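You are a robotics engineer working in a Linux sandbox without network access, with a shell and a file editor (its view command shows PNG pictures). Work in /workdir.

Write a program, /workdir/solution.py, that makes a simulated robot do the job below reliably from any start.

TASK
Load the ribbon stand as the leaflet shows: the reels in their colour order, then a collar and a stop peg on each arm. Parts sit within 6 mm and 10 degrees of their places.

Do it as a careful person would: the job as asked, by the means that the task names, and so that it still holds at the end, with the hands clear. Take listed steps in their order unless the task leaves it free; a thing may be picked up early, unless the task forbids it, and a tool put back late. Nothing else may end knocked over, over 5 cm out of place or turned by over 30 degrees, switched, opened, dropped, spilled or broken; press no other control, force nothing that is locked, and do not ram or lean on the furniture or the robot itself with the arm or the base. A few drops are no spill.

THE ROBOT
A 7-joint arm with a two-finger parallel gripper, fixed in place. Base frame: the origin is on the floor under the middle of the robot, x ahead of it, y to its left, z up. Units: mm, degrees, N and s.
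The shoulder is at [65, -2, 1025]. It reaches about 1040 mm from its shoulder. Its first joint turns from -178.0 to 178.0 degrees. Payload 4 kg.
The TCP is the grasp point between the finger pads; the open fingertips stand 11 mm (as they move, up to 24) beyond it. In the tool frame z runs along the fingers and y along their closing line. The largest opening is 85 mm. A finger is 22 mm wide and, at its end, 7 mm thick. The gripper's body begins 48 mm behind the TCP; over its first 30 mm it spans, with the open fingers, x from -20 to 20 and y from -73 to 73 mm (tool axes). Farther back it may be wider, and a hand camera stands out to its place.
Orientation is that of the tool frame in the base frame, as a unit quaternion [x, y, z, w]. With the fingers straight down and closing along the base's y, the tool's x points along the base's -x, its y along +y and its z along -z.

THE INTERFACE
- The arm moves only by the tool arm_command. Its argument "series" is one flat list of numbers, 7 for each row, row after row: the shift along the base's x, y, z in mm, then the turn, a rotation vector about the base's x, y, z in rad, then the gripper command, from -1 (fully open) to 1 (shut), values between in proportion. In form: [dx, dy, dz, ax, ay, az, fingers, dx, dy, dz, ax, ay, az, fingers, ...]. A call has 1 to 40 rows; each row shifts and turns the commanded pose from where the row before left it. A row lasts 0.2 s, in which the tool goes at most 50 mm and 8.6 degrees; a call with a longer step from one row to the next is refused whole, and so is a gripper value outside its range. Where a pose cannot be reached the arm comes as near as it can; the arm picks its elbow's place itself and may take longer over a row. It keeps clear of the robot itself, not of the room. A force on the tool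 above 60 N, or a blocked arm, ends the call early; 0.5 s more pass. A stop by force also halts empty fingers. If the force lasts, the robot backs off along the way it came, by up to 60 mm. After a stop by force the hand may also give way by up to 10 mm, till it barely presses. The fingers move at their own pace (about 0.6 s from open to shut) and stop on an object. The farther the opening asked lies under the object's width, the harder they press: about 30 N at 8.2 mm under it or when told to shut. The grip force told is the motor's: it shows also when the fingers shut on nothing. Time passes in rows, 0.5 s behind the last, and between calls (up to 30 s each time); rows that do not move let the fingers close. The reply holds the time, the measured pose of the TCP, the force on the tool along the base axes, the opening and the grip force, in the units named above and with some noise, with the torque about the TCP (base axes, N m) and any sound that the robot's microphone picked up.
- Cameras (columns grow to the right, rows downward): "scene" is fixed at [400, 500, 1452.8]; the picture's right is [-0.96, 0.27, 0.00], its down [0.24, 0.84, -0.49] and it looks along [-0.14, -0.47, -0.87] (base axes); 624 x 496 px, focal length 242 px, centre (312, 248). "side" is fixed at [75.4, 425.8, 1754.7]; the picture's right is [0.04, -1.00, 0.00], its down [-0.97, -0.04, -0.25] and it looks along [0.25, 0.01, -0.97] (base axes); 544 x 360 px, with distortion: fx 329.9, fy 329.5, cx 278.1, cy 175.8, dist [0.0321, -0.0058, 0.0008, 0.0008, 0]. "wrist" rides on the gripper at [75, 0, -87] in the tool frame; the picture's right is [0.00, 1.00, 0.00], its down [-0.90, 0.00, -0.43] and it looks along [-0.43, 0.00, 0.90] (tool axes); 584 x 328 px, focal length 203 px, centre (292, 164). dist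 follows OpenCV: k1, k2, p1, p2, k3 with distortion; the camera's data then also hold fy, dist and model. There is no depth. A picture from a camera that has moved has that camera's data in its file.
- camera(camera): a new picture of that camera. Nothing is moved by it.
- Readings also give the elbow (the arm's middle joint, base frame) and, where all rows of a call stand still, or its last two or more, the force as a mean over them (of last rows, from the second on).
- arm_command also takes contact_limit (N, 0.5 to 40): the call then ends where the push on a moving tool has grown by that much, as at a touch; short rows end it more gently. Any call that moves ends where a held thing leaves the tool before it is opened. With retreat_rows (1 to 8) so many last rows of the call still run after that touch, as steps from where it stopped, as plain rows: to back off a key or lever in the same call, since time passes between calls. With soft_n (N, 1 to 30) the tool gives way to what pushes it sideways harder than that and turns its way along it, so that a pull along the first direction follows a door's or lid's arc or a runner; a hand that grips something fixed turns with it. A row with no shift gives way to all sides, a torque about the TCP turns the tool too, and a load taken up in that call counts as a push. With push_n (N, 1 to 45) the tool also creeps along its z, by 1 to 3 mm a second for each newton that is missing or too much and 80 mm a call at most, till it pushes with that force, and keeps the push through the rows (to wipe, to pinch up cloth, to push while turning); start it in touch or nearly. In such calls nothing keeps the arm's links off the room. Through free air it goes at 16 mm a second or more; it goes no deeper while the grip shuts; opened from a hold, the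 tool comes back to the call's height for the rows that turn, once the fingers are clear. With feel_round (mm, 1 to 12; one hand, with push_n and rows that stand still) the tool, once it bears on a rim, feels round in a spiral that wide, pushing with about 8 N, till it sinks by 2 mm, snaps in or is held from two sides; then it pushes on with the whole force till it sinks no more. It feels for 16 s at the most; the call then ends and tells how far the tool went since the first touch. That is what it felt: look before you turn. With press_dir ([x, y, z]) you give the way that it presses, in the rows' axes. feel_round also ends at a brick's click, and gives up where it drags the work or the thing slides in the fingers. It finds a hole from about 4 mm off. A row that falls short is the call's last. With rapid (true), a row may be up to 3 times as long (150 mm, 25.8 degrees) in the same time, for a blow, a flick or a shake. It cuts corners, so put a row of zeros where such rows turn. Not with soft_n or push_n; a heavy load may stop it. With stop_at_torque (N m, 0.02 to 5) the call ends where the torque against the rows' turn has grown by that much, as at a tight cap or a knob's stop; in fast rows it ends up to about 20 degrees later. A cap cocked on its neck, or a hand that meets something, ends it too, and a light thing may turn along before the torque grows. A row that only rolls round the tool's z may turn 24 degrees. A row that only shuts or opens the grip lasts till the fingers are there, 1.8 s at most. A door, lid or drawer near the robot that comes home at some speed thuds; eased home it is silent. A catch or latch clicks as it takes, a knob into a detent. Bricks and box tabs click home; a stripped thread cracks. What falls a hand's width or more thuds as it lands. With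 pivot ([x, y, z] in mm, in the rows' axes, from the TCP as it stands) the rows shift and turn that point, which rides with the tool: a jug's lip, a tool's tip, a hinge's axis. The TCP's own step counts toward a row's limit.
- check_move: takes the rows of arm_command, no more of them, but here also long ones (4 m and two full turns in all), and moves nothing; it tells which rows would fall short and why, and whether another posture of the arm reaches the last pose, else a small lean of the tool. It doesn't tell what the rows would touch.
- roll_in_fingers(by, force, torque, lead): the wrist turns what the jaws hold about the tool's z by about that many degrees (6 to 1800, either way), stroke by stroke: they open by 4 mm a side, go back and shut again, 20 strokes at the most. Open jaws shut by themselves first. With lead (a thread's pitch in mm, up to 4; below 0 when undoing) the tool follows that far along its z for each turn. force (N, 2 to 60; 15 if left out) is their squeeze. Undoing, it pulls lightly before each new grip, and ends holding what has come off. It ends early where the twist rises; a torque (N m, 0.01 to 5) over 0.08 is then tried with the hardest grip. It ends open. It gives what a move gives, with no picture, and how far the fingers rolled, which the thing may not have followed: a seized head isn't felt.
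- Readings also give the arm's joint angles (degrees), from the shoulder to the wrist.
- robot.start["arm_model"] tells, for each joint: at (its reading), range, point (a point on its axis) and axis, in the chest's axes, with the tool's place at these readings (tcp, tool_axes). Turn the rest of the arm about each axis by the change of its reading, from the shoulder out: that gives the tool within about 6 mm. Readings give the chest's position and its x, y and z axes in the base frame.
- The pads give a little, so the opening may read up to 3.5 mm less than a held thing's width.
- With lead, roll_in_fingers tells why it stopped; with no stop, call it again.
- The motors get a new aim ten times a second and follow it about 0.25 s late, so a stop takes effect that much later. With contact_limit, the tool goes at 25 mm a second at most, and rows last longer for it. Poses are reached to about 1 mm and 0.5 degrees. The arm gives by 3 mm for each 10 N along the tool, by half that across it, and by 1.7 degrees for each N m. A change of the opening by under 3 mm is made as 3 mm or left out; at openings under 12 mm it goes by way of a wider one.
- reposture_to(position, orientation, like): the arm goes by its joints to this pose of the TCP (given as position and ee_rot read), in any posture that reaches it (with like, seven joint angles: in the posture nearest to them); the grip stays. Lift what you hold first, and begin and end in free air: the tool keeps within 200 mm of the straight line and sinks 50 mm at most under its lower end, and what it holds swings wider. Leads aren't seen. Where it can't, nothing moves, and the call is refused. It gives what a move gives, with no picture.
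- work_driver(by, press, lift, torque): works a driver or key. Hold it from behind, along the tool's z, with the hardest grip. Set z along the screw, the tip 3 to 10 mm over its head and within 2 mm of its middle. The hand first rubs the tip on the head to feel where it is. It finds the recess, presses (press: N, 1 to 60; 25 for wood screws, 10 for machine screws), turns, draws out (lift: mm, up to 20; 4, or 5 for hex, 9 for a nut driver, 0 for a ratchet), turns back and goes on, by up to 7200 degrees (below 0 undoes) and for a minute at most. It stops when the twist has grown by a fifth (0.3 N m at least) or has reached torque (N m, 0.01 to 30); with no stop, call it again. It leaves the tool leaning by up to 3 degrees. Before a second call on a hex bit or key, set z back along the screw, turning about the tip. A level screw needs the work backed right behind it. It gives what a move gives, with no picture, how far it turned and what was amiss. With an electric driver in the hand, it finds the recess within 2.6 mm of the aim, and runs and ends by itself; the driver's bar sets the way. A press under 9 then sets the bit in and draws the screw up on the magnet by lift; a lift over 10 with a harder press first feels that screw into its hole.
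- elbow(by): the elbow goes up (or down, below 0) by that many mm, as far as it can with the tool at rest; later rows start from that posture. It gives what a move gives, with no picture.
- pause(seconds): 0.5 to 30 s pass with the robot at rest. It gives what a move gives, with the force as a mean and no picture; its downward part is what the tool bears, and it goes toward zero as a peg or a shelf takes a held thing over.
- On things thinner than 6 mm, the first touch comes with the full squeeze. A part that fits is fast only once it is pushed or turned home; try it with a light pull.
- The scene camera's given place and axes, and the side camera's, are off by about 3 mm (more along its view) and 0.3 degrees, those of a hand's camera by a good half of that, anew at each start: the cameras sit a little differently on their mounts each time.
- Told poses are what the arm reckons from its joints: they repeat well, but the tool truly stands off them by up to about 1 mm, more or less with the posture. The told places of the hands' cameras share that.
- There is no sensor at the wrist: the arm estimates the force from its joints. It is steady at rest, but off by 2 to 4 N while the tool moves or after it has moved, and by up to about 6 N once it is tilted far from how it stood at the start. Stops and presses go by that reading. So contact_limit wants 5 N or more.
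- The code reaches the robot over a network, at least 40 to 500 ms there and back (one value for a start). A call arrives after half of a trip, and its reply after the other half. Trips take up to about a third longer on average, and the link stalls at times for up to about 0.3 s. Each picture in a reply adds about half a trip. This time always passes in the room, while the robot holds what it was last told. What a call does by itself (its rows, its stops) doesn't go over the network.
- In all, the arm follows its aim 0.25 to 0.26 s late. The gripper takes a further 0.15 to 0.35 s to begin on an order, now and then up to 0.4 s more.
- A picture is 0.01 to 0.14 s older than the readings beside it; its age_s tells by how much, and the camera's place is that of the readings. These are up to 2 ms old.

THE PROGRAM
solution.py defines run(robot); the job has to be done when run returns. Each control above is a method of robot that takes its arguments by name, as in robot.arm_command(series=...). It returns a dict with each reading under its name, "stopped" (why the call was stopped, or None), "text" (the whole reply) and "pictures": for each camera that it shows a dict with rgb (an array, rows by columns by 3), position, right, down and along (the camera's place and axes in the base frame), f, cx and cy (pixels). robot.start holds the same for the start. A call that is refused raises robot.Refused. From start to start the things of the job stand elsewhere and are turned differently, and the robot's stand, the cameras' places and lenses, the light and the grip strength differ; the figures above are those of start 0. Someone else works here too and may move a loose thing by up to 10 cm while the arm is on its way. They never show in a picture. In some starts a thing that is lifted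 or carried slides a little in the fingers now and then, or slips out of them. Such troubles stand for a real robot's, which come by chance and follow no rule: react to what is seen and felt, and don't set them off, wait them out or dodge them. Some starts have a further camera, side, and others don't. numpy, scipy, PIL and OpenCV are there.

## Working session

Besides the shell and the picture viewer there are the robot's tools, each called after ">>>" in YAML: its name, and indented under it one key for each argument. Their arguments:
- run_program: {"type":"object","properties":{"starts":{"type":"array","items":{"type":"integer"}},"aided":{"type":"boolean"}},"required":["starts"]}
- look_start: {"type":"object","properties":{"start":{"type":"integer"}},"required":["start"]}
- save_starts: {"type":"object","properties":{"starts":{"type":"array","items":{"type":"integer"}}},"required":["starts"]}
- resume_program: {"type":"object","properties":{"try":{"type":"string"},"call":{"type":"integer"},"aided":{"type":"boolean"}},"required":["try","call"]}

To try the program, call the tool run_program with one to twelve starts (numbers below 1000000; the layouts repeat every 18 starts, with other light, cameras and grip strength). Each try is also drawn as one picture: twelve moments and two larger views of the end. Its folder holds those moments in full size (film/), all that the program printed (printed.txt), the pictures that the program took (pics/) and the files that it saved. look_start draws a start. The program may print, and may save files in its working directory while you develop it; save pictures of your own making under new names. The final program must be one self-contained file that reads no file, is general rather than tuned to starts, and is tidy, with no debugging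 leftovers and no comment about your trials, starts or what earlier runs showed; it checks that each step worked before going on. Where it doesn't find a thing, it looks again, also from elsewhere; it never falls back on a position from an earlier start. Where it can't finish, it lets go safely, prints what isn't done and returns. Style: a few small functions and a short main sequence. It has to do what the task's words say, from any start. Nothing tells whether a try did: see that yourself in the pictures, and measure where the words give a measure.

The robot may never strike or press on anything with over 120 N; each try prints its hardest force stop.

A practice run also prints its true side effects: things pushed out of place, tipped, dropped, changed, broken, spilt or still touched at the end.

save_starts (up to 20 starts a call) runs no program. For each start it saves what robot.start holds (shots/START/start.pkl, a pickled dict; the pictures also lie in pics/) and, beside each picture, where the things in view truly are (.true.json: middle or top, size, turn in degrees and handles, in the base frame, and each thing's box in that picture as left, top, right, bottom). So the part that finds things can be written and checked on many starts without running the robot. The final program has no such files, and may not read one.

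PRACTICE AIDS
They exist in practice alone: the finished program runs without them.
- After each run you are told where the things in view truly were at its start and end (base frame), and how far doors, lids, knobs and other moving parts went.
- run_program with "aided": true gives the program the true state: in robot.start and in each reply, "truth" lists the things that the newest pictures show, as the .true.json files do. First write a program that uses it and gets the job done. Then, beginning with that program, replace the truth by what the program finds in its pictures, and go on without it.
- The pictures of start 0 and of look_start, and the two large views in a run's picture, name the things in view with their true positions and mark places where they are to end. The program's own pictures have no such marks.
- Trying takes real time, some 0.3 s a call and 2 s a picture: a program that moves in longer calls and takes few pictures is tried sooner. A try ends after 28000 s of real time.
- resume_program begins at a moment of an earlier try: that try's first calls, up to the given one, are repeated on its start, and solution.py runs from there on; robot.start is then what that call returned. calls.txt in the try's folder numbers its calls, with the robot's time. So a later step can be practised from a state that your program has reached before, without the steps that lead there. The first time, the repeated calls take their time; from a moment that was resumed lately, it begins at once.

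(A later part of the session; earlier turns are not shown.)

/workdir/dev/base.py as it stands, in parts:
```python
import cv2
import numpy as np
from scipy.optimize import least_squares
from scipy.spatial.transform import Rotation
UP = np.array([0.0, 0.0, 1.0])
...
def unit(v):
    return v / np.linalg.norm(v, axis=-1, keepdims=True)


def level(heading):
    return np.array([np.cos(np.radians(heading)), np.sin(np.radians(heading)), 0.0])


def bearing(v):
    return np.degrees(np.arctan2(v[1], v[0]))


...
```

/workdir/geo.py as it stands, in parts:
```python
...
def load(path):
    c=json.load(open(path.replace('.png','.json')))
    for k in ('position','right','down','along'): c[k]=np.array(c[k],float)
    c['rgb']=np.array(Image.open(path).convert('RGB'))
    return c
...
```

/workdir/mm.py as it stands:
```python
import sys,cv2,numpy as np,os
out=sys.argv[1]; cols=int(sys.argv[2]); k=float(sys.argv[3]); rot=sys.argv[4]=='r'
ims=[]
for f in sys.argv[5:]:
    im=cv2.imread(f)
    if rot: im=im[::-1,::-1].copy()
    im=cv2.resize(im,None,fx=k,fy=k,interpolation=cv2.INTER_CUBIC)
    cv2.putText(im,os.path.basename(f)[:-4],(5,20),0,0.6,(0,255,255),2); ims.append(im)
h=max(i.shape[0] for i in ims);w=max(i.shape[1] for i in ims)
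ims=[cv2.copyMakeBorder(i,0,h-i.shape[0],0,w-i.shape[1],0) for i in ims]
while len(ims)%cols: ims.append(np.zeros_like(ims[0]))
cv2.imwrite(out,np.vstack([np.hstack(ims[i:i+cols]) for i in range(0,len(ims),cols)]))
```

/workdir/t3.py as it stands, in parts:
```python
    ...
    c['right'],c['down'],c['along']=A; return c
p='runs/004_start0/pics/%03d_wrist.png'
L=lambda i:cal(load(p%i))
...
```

View /workdir/v/a.png

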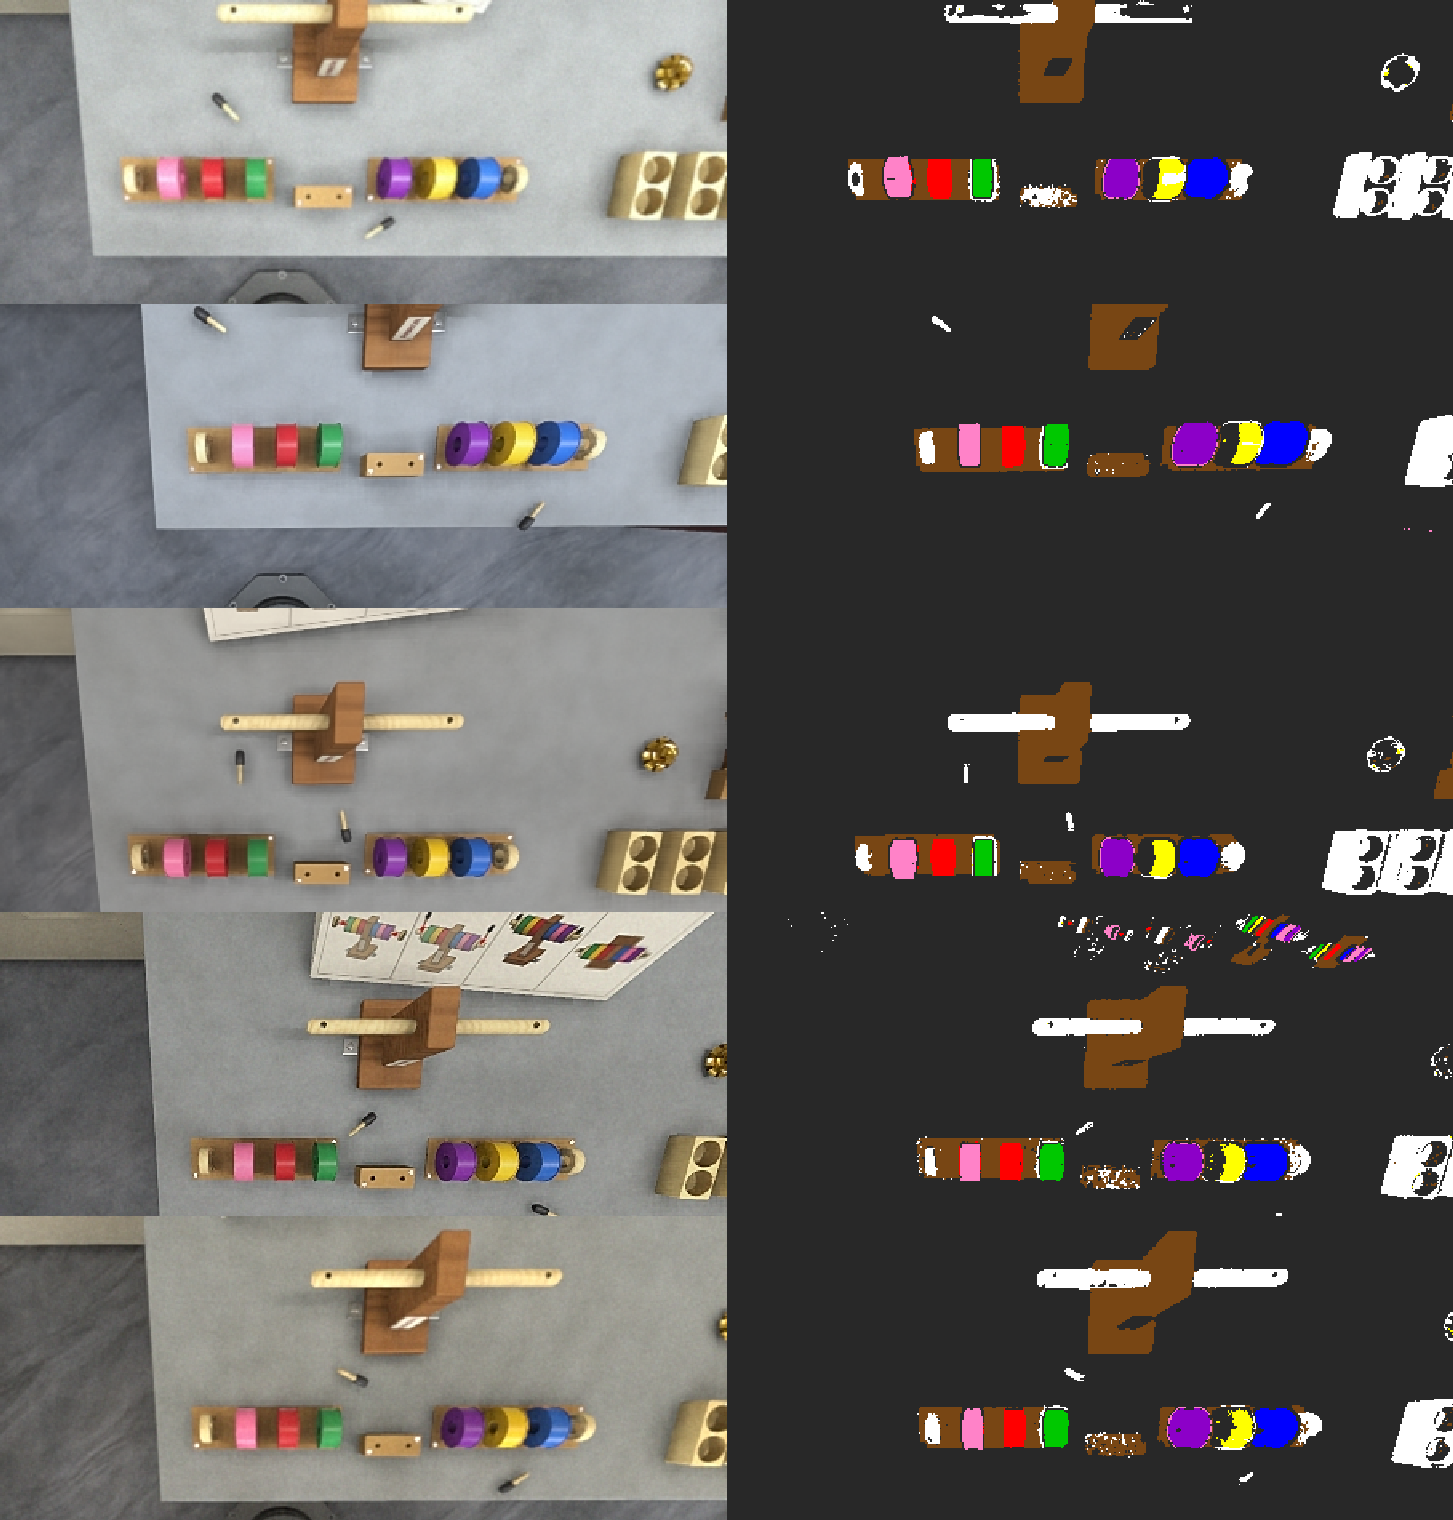

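```bash
cd /workdir; cat > dev/vis.py <<'E'


# Hue and saturation ranges of each colour, after white balance.
COLOURS = {
    "red": [(348, 372, 0.5, 1)], "pink": [(312, 348, 0.15, 0.75)], "purple": [(262, 305, 0.3, 1)],
    "blue": [(205, 235, 0.35, 1)], "green": [(105, 165, 0.3, 1)],
    "yellow": [(39, 64, 0.7, 1), (46, 64, 0.45, 1)],
    "pale": [(35, 64, 0.17, 0.5)], "brown": [(12, 35, 0.35, 1)],
}
ROD_END, ROD_RADIUS, ROD_HEIGHT, HOLE_AT = 136.0, 8.0, 110.0, 118.0


class View:
    """One picture of the wrist camera, with the hand's pose at that moment."""
    white = None                # colour of the grey table
    mount = np.zeros(6)         # how the camera sits off its told place: mm and degrees

    def __init__(self, picture):
        self.picture = picture
        rgb = picture["rgb"].astype(np.float32)
        if View.white is None:
            light = rgb[rgb.sum(2) > np.percentile(rgb.sum(2), 60)]
            View.white = np.median(light / light[:, 1:2], axis=0)
        self.rgb = rgb / View.white
        self.hsv = cv2.split(cv2.cvtColor(self.rgb, cv2.COLOR_RGB2HSV))
        self.told = Rotation.from_matrix(np.transpose([picture[k] for k in ("right", "down", "along")]))
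        self.middle = np.array([picture["cx"], picture["cy"]])

    @property
    def eye(self):
        return self.picture["position"] + self.told.apply(View.mount[:3])

    @property
    def axes(self):
        return self.told * Rotation.from_rotvec(View.mount[3:], degrees=True)

    def project(self, points):
        seen = (points - self.eye) @ self.axes.as_matrix()
        return self.middle + self.picture["f"] * seen[..., :2] / np.maximum(seen[..., 2:], 1)

    def onto(self, pixels, height):
        """Where the pixels' rays meet a level plane."""
        rays = np.insert(pixels - self.middle, 2, self.picture["f"], axis=-1) @ self.axes.as_matrix().T
        return self.eye + rays * (height - self.eye[2]) / np.minimum(rays[..., 2:], -1)

    def sample(self, image, points):
        pixels = np.atleast_2d(self.project(points).astype(np.float32) - 0.5)
        return map_coordinates(image, [pixels[..., 1], pixels[..., 0]], order=1, cval=np.nan)

    def mask(self, colour):
        hue, saturation, value = self.hsv
        return (value > 30) & np.any([((hue - a) % 360 < b - a) & (saturation > c) & (saturation <= d)
                                      for a, b, c, d in COLOURS[colour]], axis=0)

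    def outlines(self, colour):
        mask = cv2.morphologyEx(self.mask(colour).astype(np.uint8), cv2.MORPH_CLOSE, np.ones((3, 3)))
        found = cv2.findContours(mask, cv2.RETR_EXTERNAL, cv2.CHAIN_APPROX_NONE)[0]
        return [outline[:, 0] + 0.5 for outline in found if len(outline) >= 10]


def spot_rod(view):
    """The rod's two ends, from two pale bars in line with a brown post between them."""
    drop = 400.0
    bars = [view.onto(o, view.eye[2] - drop)[:, :2].astype(np.float32) for o in view.outlines("pale") if len(o) > 40]
    best, ends = 0, None
    for one, other in combinations(bars, 2):
        middle, (length, width), angle = cv2.minAreaRect(np.vstack([one, other]))
        if width > length:
            length, width, angle = width, length, angle + 90
        areas = np.array([cv2.contourArea(one), cv2.contourArea(other)])
        if not 9 * width < length < 30 * width or areas.min() < 0.17 * length * width or length < best:
            continue
        line = np.append(middle, view.eye[2] - drop) + np.outer(np.linspace(-0.5, 0.5, 41), level(angle)) * length
        if np.nansum(view.sample(view.mask("brown").astype(float), line[17:24])) > 2:
            best, ends = length, view.eye + (line[[0, -1]] - view.eye) * 2 * ROD_END / length
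    return ends


def spot_hole(view, near, slack):
    """The pixel of the dark peg hole within `slack` mm of where it is expected."""
    x, y = np.mgrid[-20:20:0.4, -20:20:0.4]
    points = near + np.dstack([x, y, 0 * x])
    patch = view.sample(view.rgb[..., 0], points)
    rise = unit(view.eye - near)[2]
    if np.isnan(patch).any() or rise < 0.5:
        return None
    spots = cv2.GaussianBlur(patch, (0, 0), 4) - cv2.morphologyEx(patch, cv2.MORPH_CLOSE, np.ones((31, 31)))
    i = np.where(np.hypot(x, y) < slack, spots, np.inf).argmin()
    around = np.hypot(x - x.flat[i], y - y.flat[i])
    dark, wood = patch[around < 2].min(), np.percentile(patch[around < 9], 85)
    weight = np.clip(((wood + dark) / 2 - patch) / (wood - dark), 0, 0.3) * (around < 5.5)
    if dark > 0.6 * wood or not 20 < 0.16 * (weight > 0).sum() < 70:
        return None
    return view.project((points * weight[..., None]).sum((0, 1)) / weight.sum())


def adjust(holes, sightings, top=None):
    """Fits both holes and the camera's seat on its mount to all sightings of the holes."""
    def errors(x):
        View.mount, holes = x[:6], x[6:].reshape(2, 3)
        seen = [(view.project(holes[i]) - pixel) / 0.25 for view, i, pixel in sightings]
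        shape = [np.linalg.norm(holes[0] - holes[1]) - 2 * HOLE_AT, holes[0, 2] - holes[1, 2],
                 0 if top is None else 2 * (holes[:, 2].mean() - top)]
        return np.concatenate([*seen, x[:3] / 2, x[3:6] / 0.2, np.array(shape) / 0.4, (holes.ravel() - start) / 20])

    start = holes.ravel()
    fit = least_squares(errors, np.r_[View.mount, start], loss="soft_l1", x_scale="jac")
    View.mount = fit.x[:6]
    return fit.x[6:].reshape(2, 3)
E
sed -i 's/^import cv2$/from itertools import combinations\n\nimport cv2/; s/^from scipy.optimize import least_squares/from scipy.ndimage import map_coordinates\nfrom scipy.optimize import least_squares/' dev/base.py
cat > t7.py <<'E'
import geo,glob,json
exec(open('dev/base.py').read()+open('dev/vis.py').read())
np.set_printoptions(precision=1,suppress=True,linewidth=170)
for s in range(36,48):
    View.white=None; out=[]
    for f in sorted(glob.glob(f'runs/009_start{s}/pics/*wrist.png'))[1:]:
        v=View(geo.load(f)); e=spot_rod(v)
        out.append('-' if e is None else f'{e.mean(0)} {bearing(e[1]-e[0])%180:.1f}')
    print(s,' | '.join(out))
np.set_printoptions(precision=2,suppress=True,linewidth=170)
View.white=None
H=np.array([[536.9,421.2,850],[368.6,591.8,850]]); S=[]
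for f in sorted(glob.glob('runs/004_start0/pics/*wrist.png')):
    v=View(geo.load(f))
    for i in (0,1):
        if np.linalg.norm(v.eye-H[i])<330:
            p=spot_hole(v,H[i],8)
            if p is not None: S.append((v,i,p)); v.n=f[-13:-10]
H=adjust(H,S); print(H,View.mount)
print([(v.n,i,(v.project(H[i])-p).round(2).tolist()) for v,i,p in S])
H=adjust(H,S,847.5); print(H,View.mount)
E
python3 t7.py
```

```text
36 [450.  506.8 842.7] 135.0 | [445.5 507.3 846.6] 134.9 | [449.7 507.6 842.1] 135.0 | [451.4 507.3 841.7] 135.0
37 [586.5 432.9 844.9] 134.8 | - | - | -
38 - | [485.7 538.7 845.8] 135.1 | - | -
39 - | - | [487.6 473.4 839.1] 134.8 | -
40 [590.5 435.1 841.7] 135.0 | - | - | -
41 - | - | [522.  439.8 841.8] 134.9 | [524.5 438.9 838.3] 134.9
42 [415.7 399.3 844.3] 134.7 | [415.8 399.9 843.5] 134.8 | [415.7 401.4 841.3] 135.0 | [416.6 400.7 841.9] 134.8
43 - | - | - | -
44 [487.4 332.4 841.9] 135.3 | [484.4 334.  843.5] 135.3 | [488.5 331.9 840.3] 135.2 | [487.4 331.2 842.2] 135.1
45 - | - | - | -
46 - | - | - | -
47 [522.7 362.6 843.1] 135.3 | [517.7 365.3 847.2] 135.4 | [522.1 362.  841.6] 134.9 | [522.2 362.1 842.7] 134.9
[[535.57 423.46 846.52]
 [368.92 590.41 846.56]] [-1.08 -0.49  2.17 -0.05  0.06  0.02]
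[('012', 1, [-0.09, -0.36]), ('016', 1, [-0.06, 0.15]), ('021', 1, [0.01, -0.19]), ('030', 0, [-0.03, 0.04]), ('030', 1, [0.18, -0.03]), ('037', 0, [0.18, 0.08]), ('044', 0, [-0.11, 0.02]), ('048', 0, [-0.03, 0.1]), ('084', 0, [0.13, 0.13]), ('094', 1, [-0.04, -0.13])]
[[535.56 423.43 846.63]
 [368.85 590.44 846.77]] [-1.05 -0.4   2.16 -0.02  0.05  0.02]
```

```bash
cd /workdir; ls runs/005_start0/pics/*wrist.png | sed 's/.*\///; s/_wrist.png//' | tr '\n' ' '; python3 - <<'E'
import geo,glob,numpy as np
for f in sorted(glob.glob('runs/005_start0/pics/*wrist.png'))+sorted(glob.glob('runs/004_start0/pics/*wrist.png')):
    c=geo.load(f); print(f[5:8],f[-13:-10],c['position'].round().astype(int),c['along'].round(1),end=' ; ')
E
```

```text
000 004 007 010 012 021 025 028 031 033 042 046 049 052 054 063 067 070 073 075 083 087 090 092 095 103 107 110 112 115 123 127 130 132 134 142 146 149 151 153 161 005 000 [ 111  327 1220] [ 0.4 -0.  -0.9] ; 005 004 [538 189 930] [-0.3  0.3 -0.9] ; 005 007 [538 188 856] [-0.3  0.3 -0.9] ; 005 010 [537 188 936] [-0.3  0.3 -0.9] ; 005 012 [623 337 932] [-0.3  0.3 -0.9] ; 005 021 [ 527  433 1013] [-0.3  0.3 -0.9] ; 005 025 [175 552 929] [ 0.3 -0.3 -0.9] ; 005 028 [174 551 856] [ 0.3 -0.3 -0.9] ; 005 031 [174 553 936] [ 0.3 -0.3 -0.9] ; 005 033 [285 676 932] [ 0.3 -0.3 -0.9] ; 005 042 [ 377  584 1012] [ 0.3 -0.3 -0.9] ; 005 046 [240 486 929] [-0.3  0.3 -0.9] ; 005 049 [239 486 856] [-0.3  0.3 -0.9] ; 005 052 [239 486 937] [-0.3  0.3 -0.9] ; 005 054 [448 411 926] [-0.4  0.4 -0.8] ; 005 063 [ 457  418 1015] [-0.5  0.3 -0.8] ; 005 067 [391 336 929] [ 0.3 -0.3 -0.9] ; 005 070 [391 335 857] [ 0.3 -0.3 -0.9] ; 005 073 [392 336 938] [ 0.3 -0.3 -0.9] ; 005 075 [342 492 935] [ 0.3 -0.3 -0.9] ; 005 083 [ 341  505 1018] [ 0.3 -0.3 -0.9] ; 005 087 [455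 269 929] [-0.3  0.3 -0.9] ; 005 090 [456 271 857] [-0.3  0.3 -0.9] ; 005 092 [455 270 936] [-0.3  0.3 -0.9] ; 005 095 [623 337 932] [-0.3  0.3 -0.9] ; 005 103 [ 563  397 1012] [-0.3  0.3 -0.9] ; 005 107 [215 511 929] [ 0.3 -0.3 -0.9] ; 005 110 [215 510 856] [ 0.3 -0.3 -0.9] ; 005 112 [215 510 936] [ 0.3 -0.3 -0.9] ; 005 115 [285 675 932] [ 0.3 -0.3 -0.9] ; 005 123 [ 343  616 1012] [ 0.3 -0.3 -0.9] ; 005 127 [579 147 920] [-0.3  0.3 -0.9] ; 005 130 [583 144 855] [-0.3  0.3 -0.9] ; 005 132 [584 142 934] [-0.3  0.3 -0.9] ; 005 134 [622 337 938] [-0.3  0.3 -0.9] ; 005 142 [ 580  378 1019] [-0.3  0.3 -0.9] ; 005 146 [ 92 634 920] [ 0.3 -0.3 -0.9] ; 005 149 [ 89 637 854] [ 0.3 -0.3 -0.9] ; 005 151 [ 88 638 934] [ 0.3 -0.3 -0.9] ; 005 153 [285 676 938] [ 0.3 -0.3 -0.9] ; 005 161 [ 326  634 1019] [ 0.3 -0.3 -0.9] ; 004 000 [ 111  327 1220] [ 0.4 -0.  -0.9] ; 004 002 [ 282  443 1166] [ 0.3 -0.3 -0.9] ; 004 012 [ 317  644 1055] [ 0.3 -0.3 -0.9] ; 004 014 [370 589 978] [ 0.1 -0.1 -1. ] ; 004 016 [320 640 947] [ 0.4 -0.4 -0.8] ; 004 021 [317 644 960] [ 0.3 -0.3 -0.9] ; 004 025 [ 365  524 1136] [ 0.3 -0.3 -0.9] ; 004 028 [ 421  474 1136] [-0.3 -0.3 -0.9] ; 004 030 [ 397  452 1107] [-0.1 -0.1 -1. ] ; 004 032 [ 470  418 1136] [-0.3  0.3 -0.9] ; 004 037 [ 590  369 1054] [-0.3  0.3 -0.9] ; 004 039 [536 424 978] [-0.1  0.1 -1. ] ; 004 044 [589 370 959] [-0.3  0.3 -0.9] ; 004 048 [538 188 986] [-0.3  0.3 -0.9] ; 004 050 [538 189 917] [-0.3  0.3 -0.9] ; 004 052 [579 148 897] [-0.3  0.3 -0.9] ; 004 055 [456 269 916] [-0.3  0.3 -0.9] ; 004 057 [371 319 917] [-0.3  0.3 -0.9] ; 004 061 [ 372  425 1086] [-0.3 -0.3 -0.9] ; 004 064 [ 372  425 1086] [-0.3 -0.3 -0.9] ; 004 067 [ 372  425 1086] [-0.3 -0.3 -0.9] ; 004 070 [ 372  425 1086] [-0.3 -0.3 -0.9] ; 004 076 [ 521  337 1042] [ 0.2  0.9 -0.4] ;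 004 084 [518 321 974] [ 0.2  0.9 -0.4] ; 004 094 [264 574 980] [ 0.9  0.2 -0.4] ; 
```

```bash
cd /workdir; cat > mc.py <<'E'
import sys,cv2,numpy as np,os
# mc.py out cols scale x0,y0,x1,y1 files...
out=sys.argv[1]; cols=int(sys.argv[2]); k=float(sys.argv[3]); b=list(map(int,sys.argv[4].split(',')))
ims=[]
for f in sys.argv[5:]:
    im=cv2.resize(cv2.imread(f)[b[1]:b[3],b[0]:b[2]],None,fx=k,fy=k,interpolation=cv2.INTER_CUBIC)
    cv2.putText(im,f.split('/')[-3][-6:]+' '+os.path.basename(f)[:3],(5,16),0,0.5,(0,255,255),1); ims.append(im)
while len(ims)%cols: ims.append(np.zeros_like(ims[0]))
cv2.imwrite(out,np.vstack([np.hstack(ims[i:i+cols]) for i in range(0,len(ims),cols)]))
E
python3 mc.py v/a.png 4 1.8 192,90,392,300 runs/005_start0/pics/{067,070,073,115,127,130,132,134}_wrist.png
```

```text
(no output)
```

View /workdir/v/a.png

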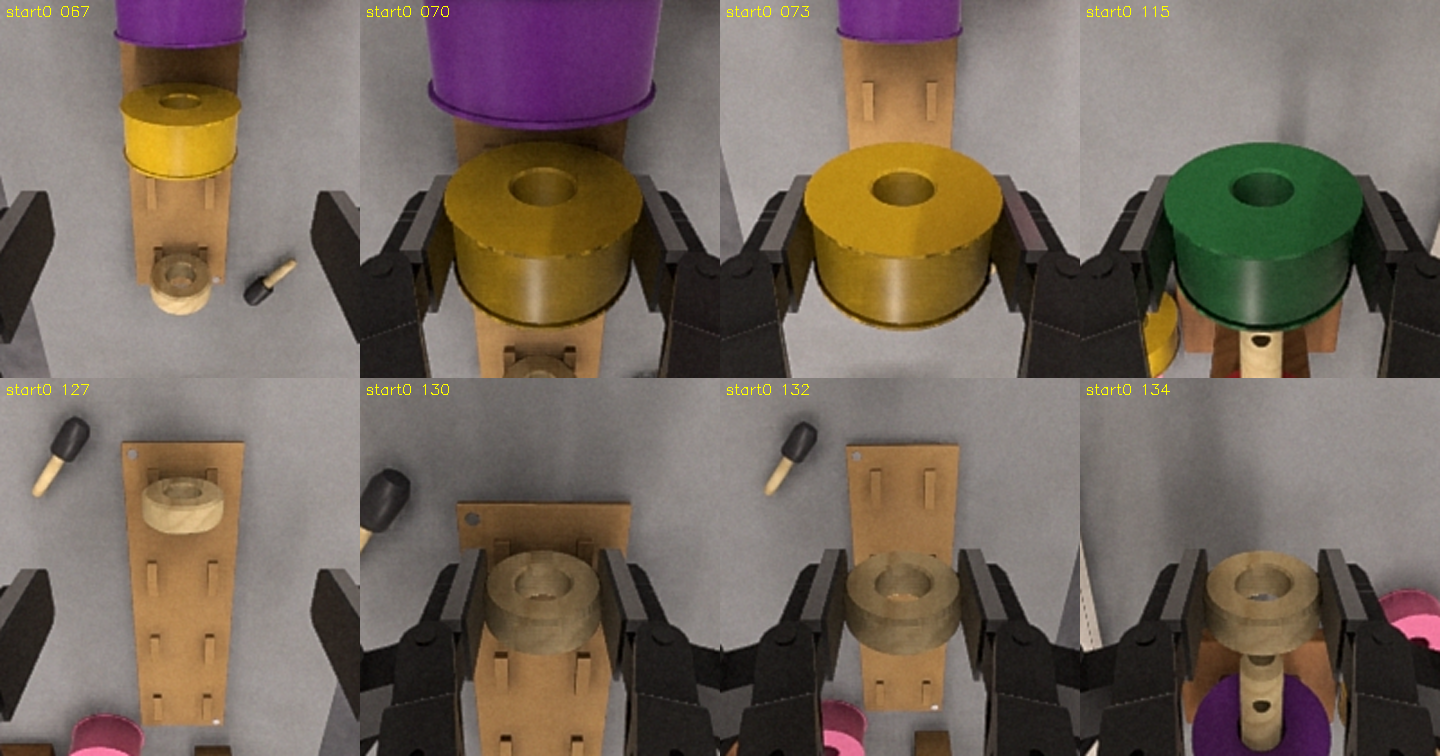

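```bash
cd /workdir; ls runs/005_start0/film runs/006_start0/film | tr '\n' ' '; python3 - <<'E'
import json,numpy as np
n=np.array([.7071,.7071]);u=np.array([-.7071,.7071])
for s in range(18):
    T={}
    for cam in ('scene','side','wrist'):
        for t in json.load(open(f'shots/{s}/pics/000_{cam}.true.json'))['things']: T[tuple(t['centre'])]=t
    T=list(T.values())
    R=[t['centre'][:2] for t in T if 'reel' in t['name']]; c=np.mean(R,0)+166*n
    o=[]
    for t in T:
        if 'peg' in t['name']:
            a=np.radians(t['yaw']+90); d=np.array([np.cos(a),np.sin(a)]); h=np.array(t['centre'][:2])-13*d-c
            o.append('head u %4.0f n %4.0f tipdir %4.0f'%(h@u,h@n,np.degrees(np.arctan2(d@u,d@n))))
    print(s,len(R),c.round(),round(np.hypot(c[0]-60,c[1])),' | '.join(o))
E
```

```text
runs/005_start0/film: 00_0s.png 01_16s.png 02_37s.png 03_48s.png 04_65s.png 05_80s.png 06_98s.png 07_124s.png 08_142s.png 09_158s.png 10_192s.png 11_208s.png  runs/006_start0/film: 00_0s.png 01_22s.png 02_43s.png 03_65s.png 04_80s.png 05_104s.png 06_124s.png 07_150s.png 08_177s.png 09_214s.png 10_251s.png 11_269s.png 0 6 [452. 508.] 642 head u   89 n -235 tipdir   62 | head u -296 n -110 tipdir   53
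1 6 [593. 438.] 690 head u  -88 n -246 tipdir -147 | head u  100 n  -74 tipdir   56
2 6 [487. 544.] 692 head u  -36 n  -73 tipdir -109 | head u  285 n -256 tipdir  -34
3 6 [487. 473.] 637 head u -102 n -230 tipdir  125 | head u  148 n  -58 tipdir -134
4 6 [593. 438.] 690 head u  265 n    8 tipdir -123 | head u -213 n -274 tipdir  -35
5 6 [522. 438.] 637 head u  141 n -247 tipdir    9 | head u -345 n  -25 tipdir  103
6 6 [416. 402.] 538 head u  -39 n -136 tipdir   13 | head u  121 n  -25 tipdir  179
7 6 [593. 438.] 690 head u -114 n -260 tipdir  -47 | head u  334 n  -91 tipdir  127
8 6 [487. 331.] 541 head u   25 n -106 tipdir  130 | head u -254 n -246 tipdir -114
9 6 [522. 508.] 687 head u  137 n  -47 tipdir  153 | head u  228 n -241 tipdir -107
10 6 [522. 579.] 741 head u -225 n -226 tipdir  124 | head u -211 n  -43 tipdir  130
11 6 [522. 367.] 590 head u -191 n -258 tipdir  -54 | head u   44 n  -98 tipdir   67
12 6 [558. 473.] 687 head u  277 n  -76 tipdir  -32 | head u -249 n -134 tipdir    8
13 6 [558. 473.] 687 head u -183 n -260 tipdir  -17 | head u  -43 n  -96 tipdir  177
14 6 [452. 438.] 588 head u  -20 n -222 tipdir -135 | head u -200 n -253 tipdir  -13
15 6 [522. 508.] 687 head u  130 n -104 tipdir   -4 | head u  290 n  -92 tipdir  116
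16 6 [558. 473.] 687 head u   -6 n -128 tipdir   71 | head u  -91 n -236 tipdir  110
17 6 [487. 473.] 637 head u  -10 n -118 tipdir   78 | head u -125 n -233 tipdir   -0
```

```bash
cd /workdir; python3 mm.py v/a.png 3 0.8 n runs/006_start0/film/{02_43s,04_80s,07_150s,10_251s}.png runs/005_start0/film/{02_37s,09_158s}.png; python3 -c "
import cv2;print(cv2.imread('/workdir/v/a.png').shape)"
```

```text
(640, 1536, 3)
```

View /workdir/v/a.png

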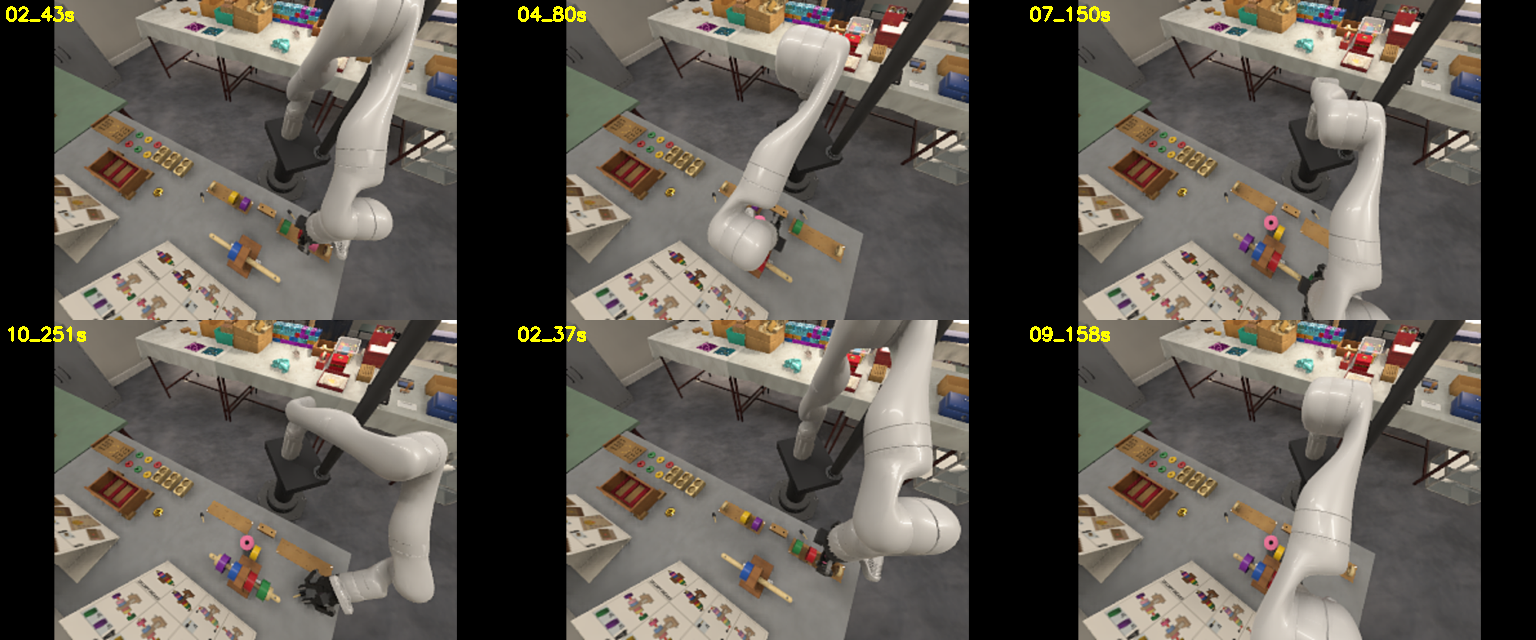

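```bash
cd /workdir; cat > dev/parts.py <<'E'


# Each part is round about its axis: (radius, place along the axis) of its rims.
SHAPES = {"collar": [(20, -7), (20, 7)], "peg": [(5, -11), (7, -8), (7, 8), (5, 11), (3, 35), (2, 37)]}
REEL_SHAPE = [(29, -13), (29, 13)]
WAYS = np.array([level(a)[:2] for a in np.arange(0, 360, 10)])


class Stand:
    """The stand's frame: to the left along the rod, ahead (away from the robot), above the table."""

    def __init__(self, holes):
        self.holes = {LEFT: holes[0], RIGHT: holes[1]}
        self.left = unit((holes[0] - holes[1]) * [1, 1, 0])
        self.ahead = np.cross(self.left, UP)
        self.foot = holes.mean(0) - UP * (ROD_HEIGHT + HOLE_RISE)
        self.table = self.foot[2]

    def at(self, left, ahead, height):
        return self.foot + left * self.left + ahead * self.ahead + height * UP

    def local(self, points):
        return (points - self.foot) @ np.array([self.left, self.ahead, UP]).T


class Part:
    """A reel (named by its colour), collar or peg. A peg's axis runs from its head's centre to its tip."""

    def __init__(self, kind, centre, axis):
        self.kind, self.centre, self.axis, self.misfit = kind, centre, axis, 0.0
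        self.shape = np.array(SHAPES.get(kind, REEL_SHAPE), float)
        self.radius, self.half = self.shape[:, 0].max(), -self.shape[0, 1]

    def rims(self):
        across = unit(np.cross(self.axis, [0.5, 0.5, 0.7]))
        circle = WAYS @ np.array([across, np.cross(self.axis, across)])
        return np.vstack([self.centre + along * self.axis + radius * circle for radius, along in self.shape])


def fit(view, part, slides, turn, outline=None, sharp=True):
    """Slides and turns the part till its silhouette lies on the outline, then on the picture's edges."""
    def moved(x):
        return Part(part.kind, part.centre + x[:-1] @ slides, Rotation.from_rotvec(x[-1] * turn / 30).apply(part.axis))

    def extremes(x):
        pixels = view.project(moved(x).rims())
        return pixels[(pixels @ WAYS.T).argmax(0)]

    def solve(x, reach):
        return least_squares(lambda y: np.r_[(extremes(y) * WAYS).sum(1) - reach, y / 200], x,
                             loss="soft_l1", f_scale=0.5, diff_step=1e-3, ftol=1e-3, max_nfev=25)

    x, misfit = np.full(len(slides) + 1, 1.0), 0.0
    if outline is not None:
        found = solve(x, (outline @ WAYS.T).max(0) + 0.5)
        x, misfit = found.x, np.abs(found.fun).mean() * np.linalg.norm(view.eye - part.centre) / view.picture["f"]
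    for _ in range(3 * sharp):
        x = solve(x, view.edges(extremes(x), WAYS)).x
    part = moved(x)
    part.misfit = misfit
    return part


def spot_rings(view, stand, kind):
    """The reels or collars of that kind that stand on edge or lie flat, each fitted both ways."""
    model, rings = Part(kind, UP, UP), []
    for outline in view.outlines("pale" if kind == "collar" else kind):
        rim = view.onto(outline, stand.table + model.radius)
        if not 0.5 < cv2.contourArea(cv2.convexHull(rim[:, :2].astype(np.float32))) / (4 * model.radius * model.half) < 5:
            continue
        poses = [(level(a), model.radius + 2) for a in (0, 60, 120)] + [(UP, model.half)]
        ring = min((fit(view, Part(kind, view.onto(outline.mean(0), stand.table + height), axis), FLAT, UP, outline, False)
                    for axis, height in poses), key=lambda ring: ring.misfit)
        rings.append(fit(view, ring, FLAT, UP, outline))
    return [ring for ring in rings if ring.misfit < 3]


def spot_pegs(view, stand):
    """The pegs that lie on the table: a dark spot with a narrow yellowish streak beside it."""
    pixel = (view.eye[2] - stand.table) / view.picture["f"]
    value = cv2.GaussianBlur(view.hsv[2], (0, 0), 3.5 / pixel)
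    table = np.percentile(value, 70)
    streak = cv2.GaussianBlur(view.rgb @ np.float32([1, 0.5, -1]), (0, 0), 1 / pixel) / table
    spots = np.argwhere((value == cv2.erode(value, np.ones((7, 7)))) & (value < 0.7 * table))[:, ::-1] + 0.5
    ways = np.c_[WAYS, np.zeros(len(WAYS))]
    pegs = []
    for head in view.onto(spots, stand.table + 7):
        contrast = np.median(view.sample(value, head + 20 * ways)) / view.sample(value, head)[0]
        shafts = head + np.array([18, 24, 30])[:, None, None] * ways
        flanks = [view.sample(streak, shafts + side * np.cross(ways, UP)) for side in (-8, 8)]
        score = np.nan_to_num(view.sample(streak, shafts) - np.maximum(*flanks), nan=-1).min(0)
        if contrast > 1.4 and score.max() > 0.08:
            pegs.append(fit(view, Part("peg", head, ways[score.argmax()]), FLAT, UP))
            pegs[-1].misfit = 0.2 / score.max()
            pegs[-1].dbg=(contrast,score.max())
    return pegs


def spot(view, stand, kind):
    """The loose parts of that kind in the picture, leaving out what is on the rod or drawn on the leaflet."""
    rod = view.project(np.linspace(stand.at(-ROD_END, 0, ROD_HEIGHT), stand.at(ROD_END, 0, ROD_HEIGHT), 100))
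    parts = spot_pegs(view, stand) if kind == "peg" else spot_rings(view, stand, kind)
    margin = 16 * view.picture["f"] / (view.eye[2] - stand.table)
    return [part for part in parts if np.linalg.norm(rod - view.project(part.centre), axis=1).min() > margin
            and abs(stand.local(part.centre)[0]) < 520 and -330 < stand.local(part.centre)[1] < 130]
E
python3 - <<'E'
s=open('/workdir/dev/vis.py').read()
s=s.replace('''    def mask(self, colour):''','''    def edges(self, pixels, ways):
        """How far along each way the strongest edge near each pixel lies."""
        steps = np.arange(-4, 4.1, 0.25)
        line = pixels[:, None] + steps[:, None] * ways[:, None] - 0.5
        colours = cv2.remap(self.rgb, line.astype(np.float32), None, cv2.INTER_CUBIC, borderMode=cv2.BORDER_REPLICATE)
        weights = (np.linalg.norm(colours[:, 4:] - colours[:, :-4], axis=2) + 0.1) ** 4 * np.exp(-steps[2:-2] ** 2 / 4)
        return (pixels * ways).sum(1) + weights @ steps[2:-2] / weights.sum(1)

    def mask(self, colour):''')
s=s.replace('''ROD_END, ROD_RADIUS, ROD_HEIGHT, HOLE_AT = 136.0, 8.0, 110.0, 118.0''','''ROD_END, ROD_RADIUS, ROD_HEIGHT, HOLE_AT, HOLE_RISE = 136.0, 8.0, 110.0, 118.0, 6.8
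LEFT, RIGHT = 1, -1
FLAT = np.eye(3)[:2]''')
s=s.replace('''        self.middle = np.array([picture["cx"], picture["cy"]])

    @property
    def eye(self):
        return self.picture["position"] + self.told.apply(View.mount[:3])

    @property
    def axes(self):
        return self.told * Rotation.from_rotvec(View.mount[3:], degrees=True)
''','''        self.middle = np.array([picture["cx"], picture["cy"]])
        self.place()

    def place(self):
        self.eye = self.picture["position"] + self.told.apply(View.mount[:3])
        self.axes = (self.told * Rotation.from_rotvec(View.mount[3:], degrees=True)).as_matrix()
        return self
''').replace("self.axes.as_matrix()","self.axes").replace("(view.project(holes[i]) - pixel)","(view.place().project(holes[i]) - pixel)")
open('/workdir/dev/vis.py','w').write(s)
E
cat > tl.py <<'E'
import geo,glob,json,time,pickle
exec(open('dev/base.py').read()+open('dev/vis.py').read()+open('dev/parts.py').read())
np.set_printoptions(precision=1,suppress=True,linewidth=170)
ORDER=['red','yellow','green','blue','pink','purple']
def truth(s):
    T={}
    for cam in ('wrist','side','scene'):
        for t in json.load(open(f'shots/{s%18}/pics/000_{cam}.true.json'))['things']: T[tuple(t['centre'])]=t
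    T=list(T.values()); u=level(135); out=[]
    R=sorted([t for t in T if 'reel' in t['name']],key=lambda t:-np.dot(t['centre'],u))
    for t,k in zip(R,['pink','red','green','purple','yellow','blue']): out.append(Part(k,np.array(t['centre']),u))
    for t in T:
        if 'collar' in t['name']: out.append(Part('collar',np.array(t['centre']),u))
        if 'peg' in t['name']: d=level(t['yaw']+90); out.append(Part('peg',np.array(t['centre'])-13*d,d))
    c=np.mean([t['centre'] for t in R],0)+166*level(45); c[2]=846.8
    return out,Stand(np.array([c+118*u,c-118*u]))
def compare(v,T,st,kinds):
    o=[]
    for k in kinds:
        for p in spot(v,st,k):
            t=min([t for t in T if t.kind==k],key=lambda t:np.linalg.norm(t.centre-p.centre)); e=np.linalg.norm((t.centre-p.centre)[:2])
            a=np.degrees(np.arccos(np.clip(t.axis@p.axis if k=='peg' else abs(t.axis@p.axis),-1,1)))
            o.append((f'{k[:3]} {e:.1f} {a:.0f}d' if e<20 else f'FALSE {k} {st.local(p.centre)[:2].round()}')+f' m{p.misfit:.1f}'+(' c%.1f'%p.dbg[0] if k=='peg' else ''))
    return ' | '.join(o)
E
cat > t8.py <<'E'
exec(open('tl.py').read())
for s in range(36,48):
    View.white=None; T,st=truth(s)
    f=sorted(glob.glob(f'runs/009_start{s}/pics/*wrist.png'))[4]
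    t0=time.time(); v=View(geo.load(f)); print(s,compare(v,T,st,ORDER+['collar','peg']),round(time.time()-t0,1))
View.white=None; T,st=truth(0); View.mount=np.array([-1.08,-0.49,2.17,-0.05,0.06,0.02])
for n,k in (('000','peg'),('004','blue'),('025','red'),('046','pink'),('067','yellow'),('087','purple'),('107','green'),('127','collar'),('146','collar'),('127','peg'),('067','peg')):
    v=View(geo.load(f'runs/005_start0/pics/{n}_wrist.png')); print(n,compare(v,T,st,[k]))
E
python3 t8.py
```

```text
36 red 1.6 0d m1.2 | yel 0.7 0d m1.7 | gre 2.0 0d m2.7 | blu 0.6 0d m1.7 | pin 1.1 2d m1.6 | pur 0.7 1d m2.0 | col 1.6 6d m2.4 | col 0.3 3d m2.0 | FALSE peg [-492.  -26.] m1.3 c1.6 | peg 1.2 1d m0.4 c2.3 | FALSE peg [-264. -153.] m1.9 c1.9 | FALSE peg [-134. -158.] m0.9 c1.6 | peg 1.5 1d m0.4 c1.9 0.5
37 red 2.3 0d m2.3 | yel 3.7 2d m2.7 | gre 1.9 0d m2.3 | pin 2.1 1d m1.3 | pur 3.1 0d m1.4 | col 2.5 1d m1.1 | peg 3.3 5d m0.5 c2.2 | FALSE peg [ 108. -150.] m1.7 c1.8 | FALSE peg [-211. -169.] m1.2 c1.6 | peg 3.9 1d m0.4 c2.4 0.4
38 red 0.8 0d m1.0 | yel 2.1 0d m1.2 | gre 1.3 0d m1.6 | blu 1.9 1d m1.0 | pin 2.8 0d m0.8 | pur 2.1 0d m1.2 | col 2.3 10d m2.5 | FALSE peg [-490.  -19.] m1.7 c1.7 | peg 6.4 7d m0.3 c2.2 | FALSE peg [ -91. -154.] m0.7 c1.8 | FALSE peg [-146. -160.] m1.1 c1.6 | peg 1.3 1d m0.4 c2.2 0.6
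39 red 1.8 1d m1.3 | yel 1.0 6d m1.4 | gre 0.9 1d m3.0 | blu 1.4 1d m2.0 | pin 2.9 1d m1.2 | pur 1.3 0d m1.5 | col 6.7 2d m1.6 | FALSE collar [-483.  -22.] m2.3 | peg 1.4 2d m0.5 c2.1 | FALSE peg [-200. -148.] m2.3 c2.0 | FALSE peg [-143. -161.] m1.2 c1.5 | FALSE peg [ -94. -171.] m1.4 c1.7 | FALSE peg [-205. -183.] m1.7 c2.6 | peg 0.5 3d m1.0 c2.0 0.5
40 red 2.7 3d m2.1 | yel 2.2 0d m2.1 | gre 1.9 0d m2.1 | blu 1.8 0d m2.4 | pin 3.1 0d m1.4 | pur 1.9 0d m1.2 | col 2.1 2d m0.9 | FALSE peg [-154. -163.] m1.2 c1.8 | FALSE peg [-215. -160.] m1.8 c1.5 | peg 0.9 1d m0.5 c2.4 0.4
41 red 3.2 0d m1.9 | yel 4.2 0d m1.3 | gre 3.9 1d m2.7 | blu 3.8 1d m2.2 | pin 2.5 1d m1.6 | pur 4.1 0d m1.2 | col 5.9 2d m0.9 | peg 3.0 4d m0.4 c2.1 | FALSE peg [-491.  -25.] m1.0 c1.6 | FALSE peg [-145. -162.] m1.5 c1.7 | peg 4.3 0d m0.4 c1.8 0.4
42 red 4.7 1d m1.1 | yel 1.2 1d m1.0 | gre 4.8 3d m2.7 | blu 2.3 1d m1.2 | pin 4.4 6d m0.7 | pur 2.2 0d m1.0 | col 3.5 5d m1.5 | col 3.0 9d m2.1 | peg 3.0 2d m0.7 c2.4 | peg 0.9 0d m0.4 c2.0 | FALSE peg [-144. -172.] m1.1 c1.7 | FALSE peg [-274. -175.] m1.2 c1.9 | FALSE peg [ -95. -178.] m1.5 c1.7 0.5
43 red 3.3 3d m1.3 | yel 4.3 3d m1.1 | gre 1.7 1d m1.0 | blu 4.9 1d m1.7 | pin 6.2 1d m0.5 | pur 2.7 1d m0.7 | col 2.5 0d m1.5 | peg 2.7 0d m0.3 c2.0 | FALSE peg [-154. -165.] m1.5 c1.7 | peg 2.8 1d m0.4 c2.5 0.4
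44 red 4.3 1d m1.1 | yel 3.7 1d m1.3 | gre 2.4 0d m1.2 | blu 2.9 4d m2.3 | pin 6.1 1d m1.1 | pur 2.3 0d m0.8 | col 5.7 16d m1.7 | peg 2.3 2d m0.4 c2.4 | FALSE peg [-148. -143.] m1.2 c1.6 | FALSE peg [ 108. -167.] m1.3 c1.5 | FALSE peg [-283. -174.] m1.6 c1.7 0.6
45 red 3.8 0d m1.5 | yel 6.7 0d m0.9 | gre 3.5 4d m2.7 | blu 8.5 0d m1.2 | pin 2.8 0d m0.6 | pur 7.1 0d m1.3 | FALSE collar [  19. -189.] m1.8 | col 0.4 5d m1.0 | FALSE collar [-492.  -21.] m2.4 | peg 4.8 4d m0.2 c2.3 | FALSE peg [-211. -153.] m1.3 c2.1 | FALSE peg [-100. -157.] m0.8 c1.7 | FALSE peg [-145. -174.] m0.9 c1.8 | peg 4.1 0d m0.3 c2.1 0.5
46 red 2.4 0d m1.3 | yel 1.8 1d m1.3 | gre 2.4 0d m2.5 | blu 1.6 0d m1.1 | pin 3.0 0d m1.1 | pur 2.5 0d m1.3 | col 1.0 13d m1.4 | col 4.9 7d m2.3 | peg 1.7 2d m0.4 c2.2 0.4
47 red 3.7 1d m0.9 | yel 4.0 0d m1.7 | gre 3.2 2d m2.1 | FALSE blue [-232. -167.] m2.7 | pin 3.1 2d m1.0 | pur 3.0 1d m1.3 | col 3.5 1d m1.0 | peg 3.5 1d m0.4 c1.8 | FALSE peg [-155. -168.] m2.2 c2.0 | peg 1.6 3d m0.8 c2.4 0.5
000 peg 1.5 2d m0.5 c2.1 | peg 3.8 5d m0.5 c2.0
004 blu 0.7 0d m0.3
025 red 2.7 0d m0.3
046 pin 1.0 0d m0.6
067 yel 1.0 0d m0.7
087 pur 1.2 0d m0.3
107 gre 2.6 1d m0.3
127 col 1.1 1d m0.7
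146 
127 peg 2.1 0d m0.3 c2.1
067 peg 1.9 3d m0.6 c2.2
```

```bash
cd /workdir; cat > t9.py <<'E'
exec(open('tl.py').read())
View.white=None
v=View(geo.load('runs/005_start0/pics/000_wrist.png'))
ims=[];ms=[]
for n in ('146','127','151','153','134'):
    v=View(geo.load(f'runs/005_start0/pics/{n}_wrist.png'))
    ims.append(v.picture['rgb'][110:260,232:352]); h,s,_=v.hsv
    ms.append(np.dstack([np.clip((h-20)*8,0,255),s*255,v.mask('pale')*255])[110:260,232:352].astype(np.uint8))
    for y,x in ((135,292),(150,280),(160,292),(168,292),(175,280),(195,278),(215,292),(228,292)): print((y,x),int(h[y,x]),round(s[y,x],2),end=' ')
    print()
cv2.imwrite('v/a.png',cv2.resize(np.vstack([np.hstack(ims),np.hstack(ms)])[...,::-1],None,fx=2.2,fy=2.2,interpolation=cv2.INTER_NEAREST))
E
python3 t9.py
```

```text
(135, 292) 35 0.52 (150, 280) 38 0.37 (160, 292) 38 0.44 (168, 292) 42 0.32 (175, 280) 35 0.5 (195, 278) 35 0.47 (215, 292) 35 0.51 (228, 292) 34 0.49 
(135, 292) 32 0.53 (150, 280) 38 0.41 (160, 292) 37 0.44 (168, 292) 41 0.33 (175, 280) 37 0.48 (195, 278) 33 0.46 (215, 292) 35 0.5 (228, 292) 36 0.48 
(135, 292) 33 0.49 (150, 280) 35 0.47 (160, 292) 34 0.49 (168, 292) 34 0.5 (175, 280) 35 0.5 (195, 278) 42 0.36 (215, 292) 37 0.48 (228, 292) 40 0.37 
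(135, 292) 213 0.04 (150, 280) 182 0.02 (160, 292) 196 0.03 (168, 292) 208 0.04 (175, 280) 199 0.05 (195, 278) 42 0.34 (215, 292) 36 0.33 (228, 292) 41 0.38 
(135, 292) 212 0.04 (150, 280) 195 0.03 (160, 292) 201 0.03 (168, 292) 210 0.04 (175, 280) 215 0.03 (195, 278) 38 0.41 (215, 292) 38 0.38 (228, 292) 40 0.34 
```

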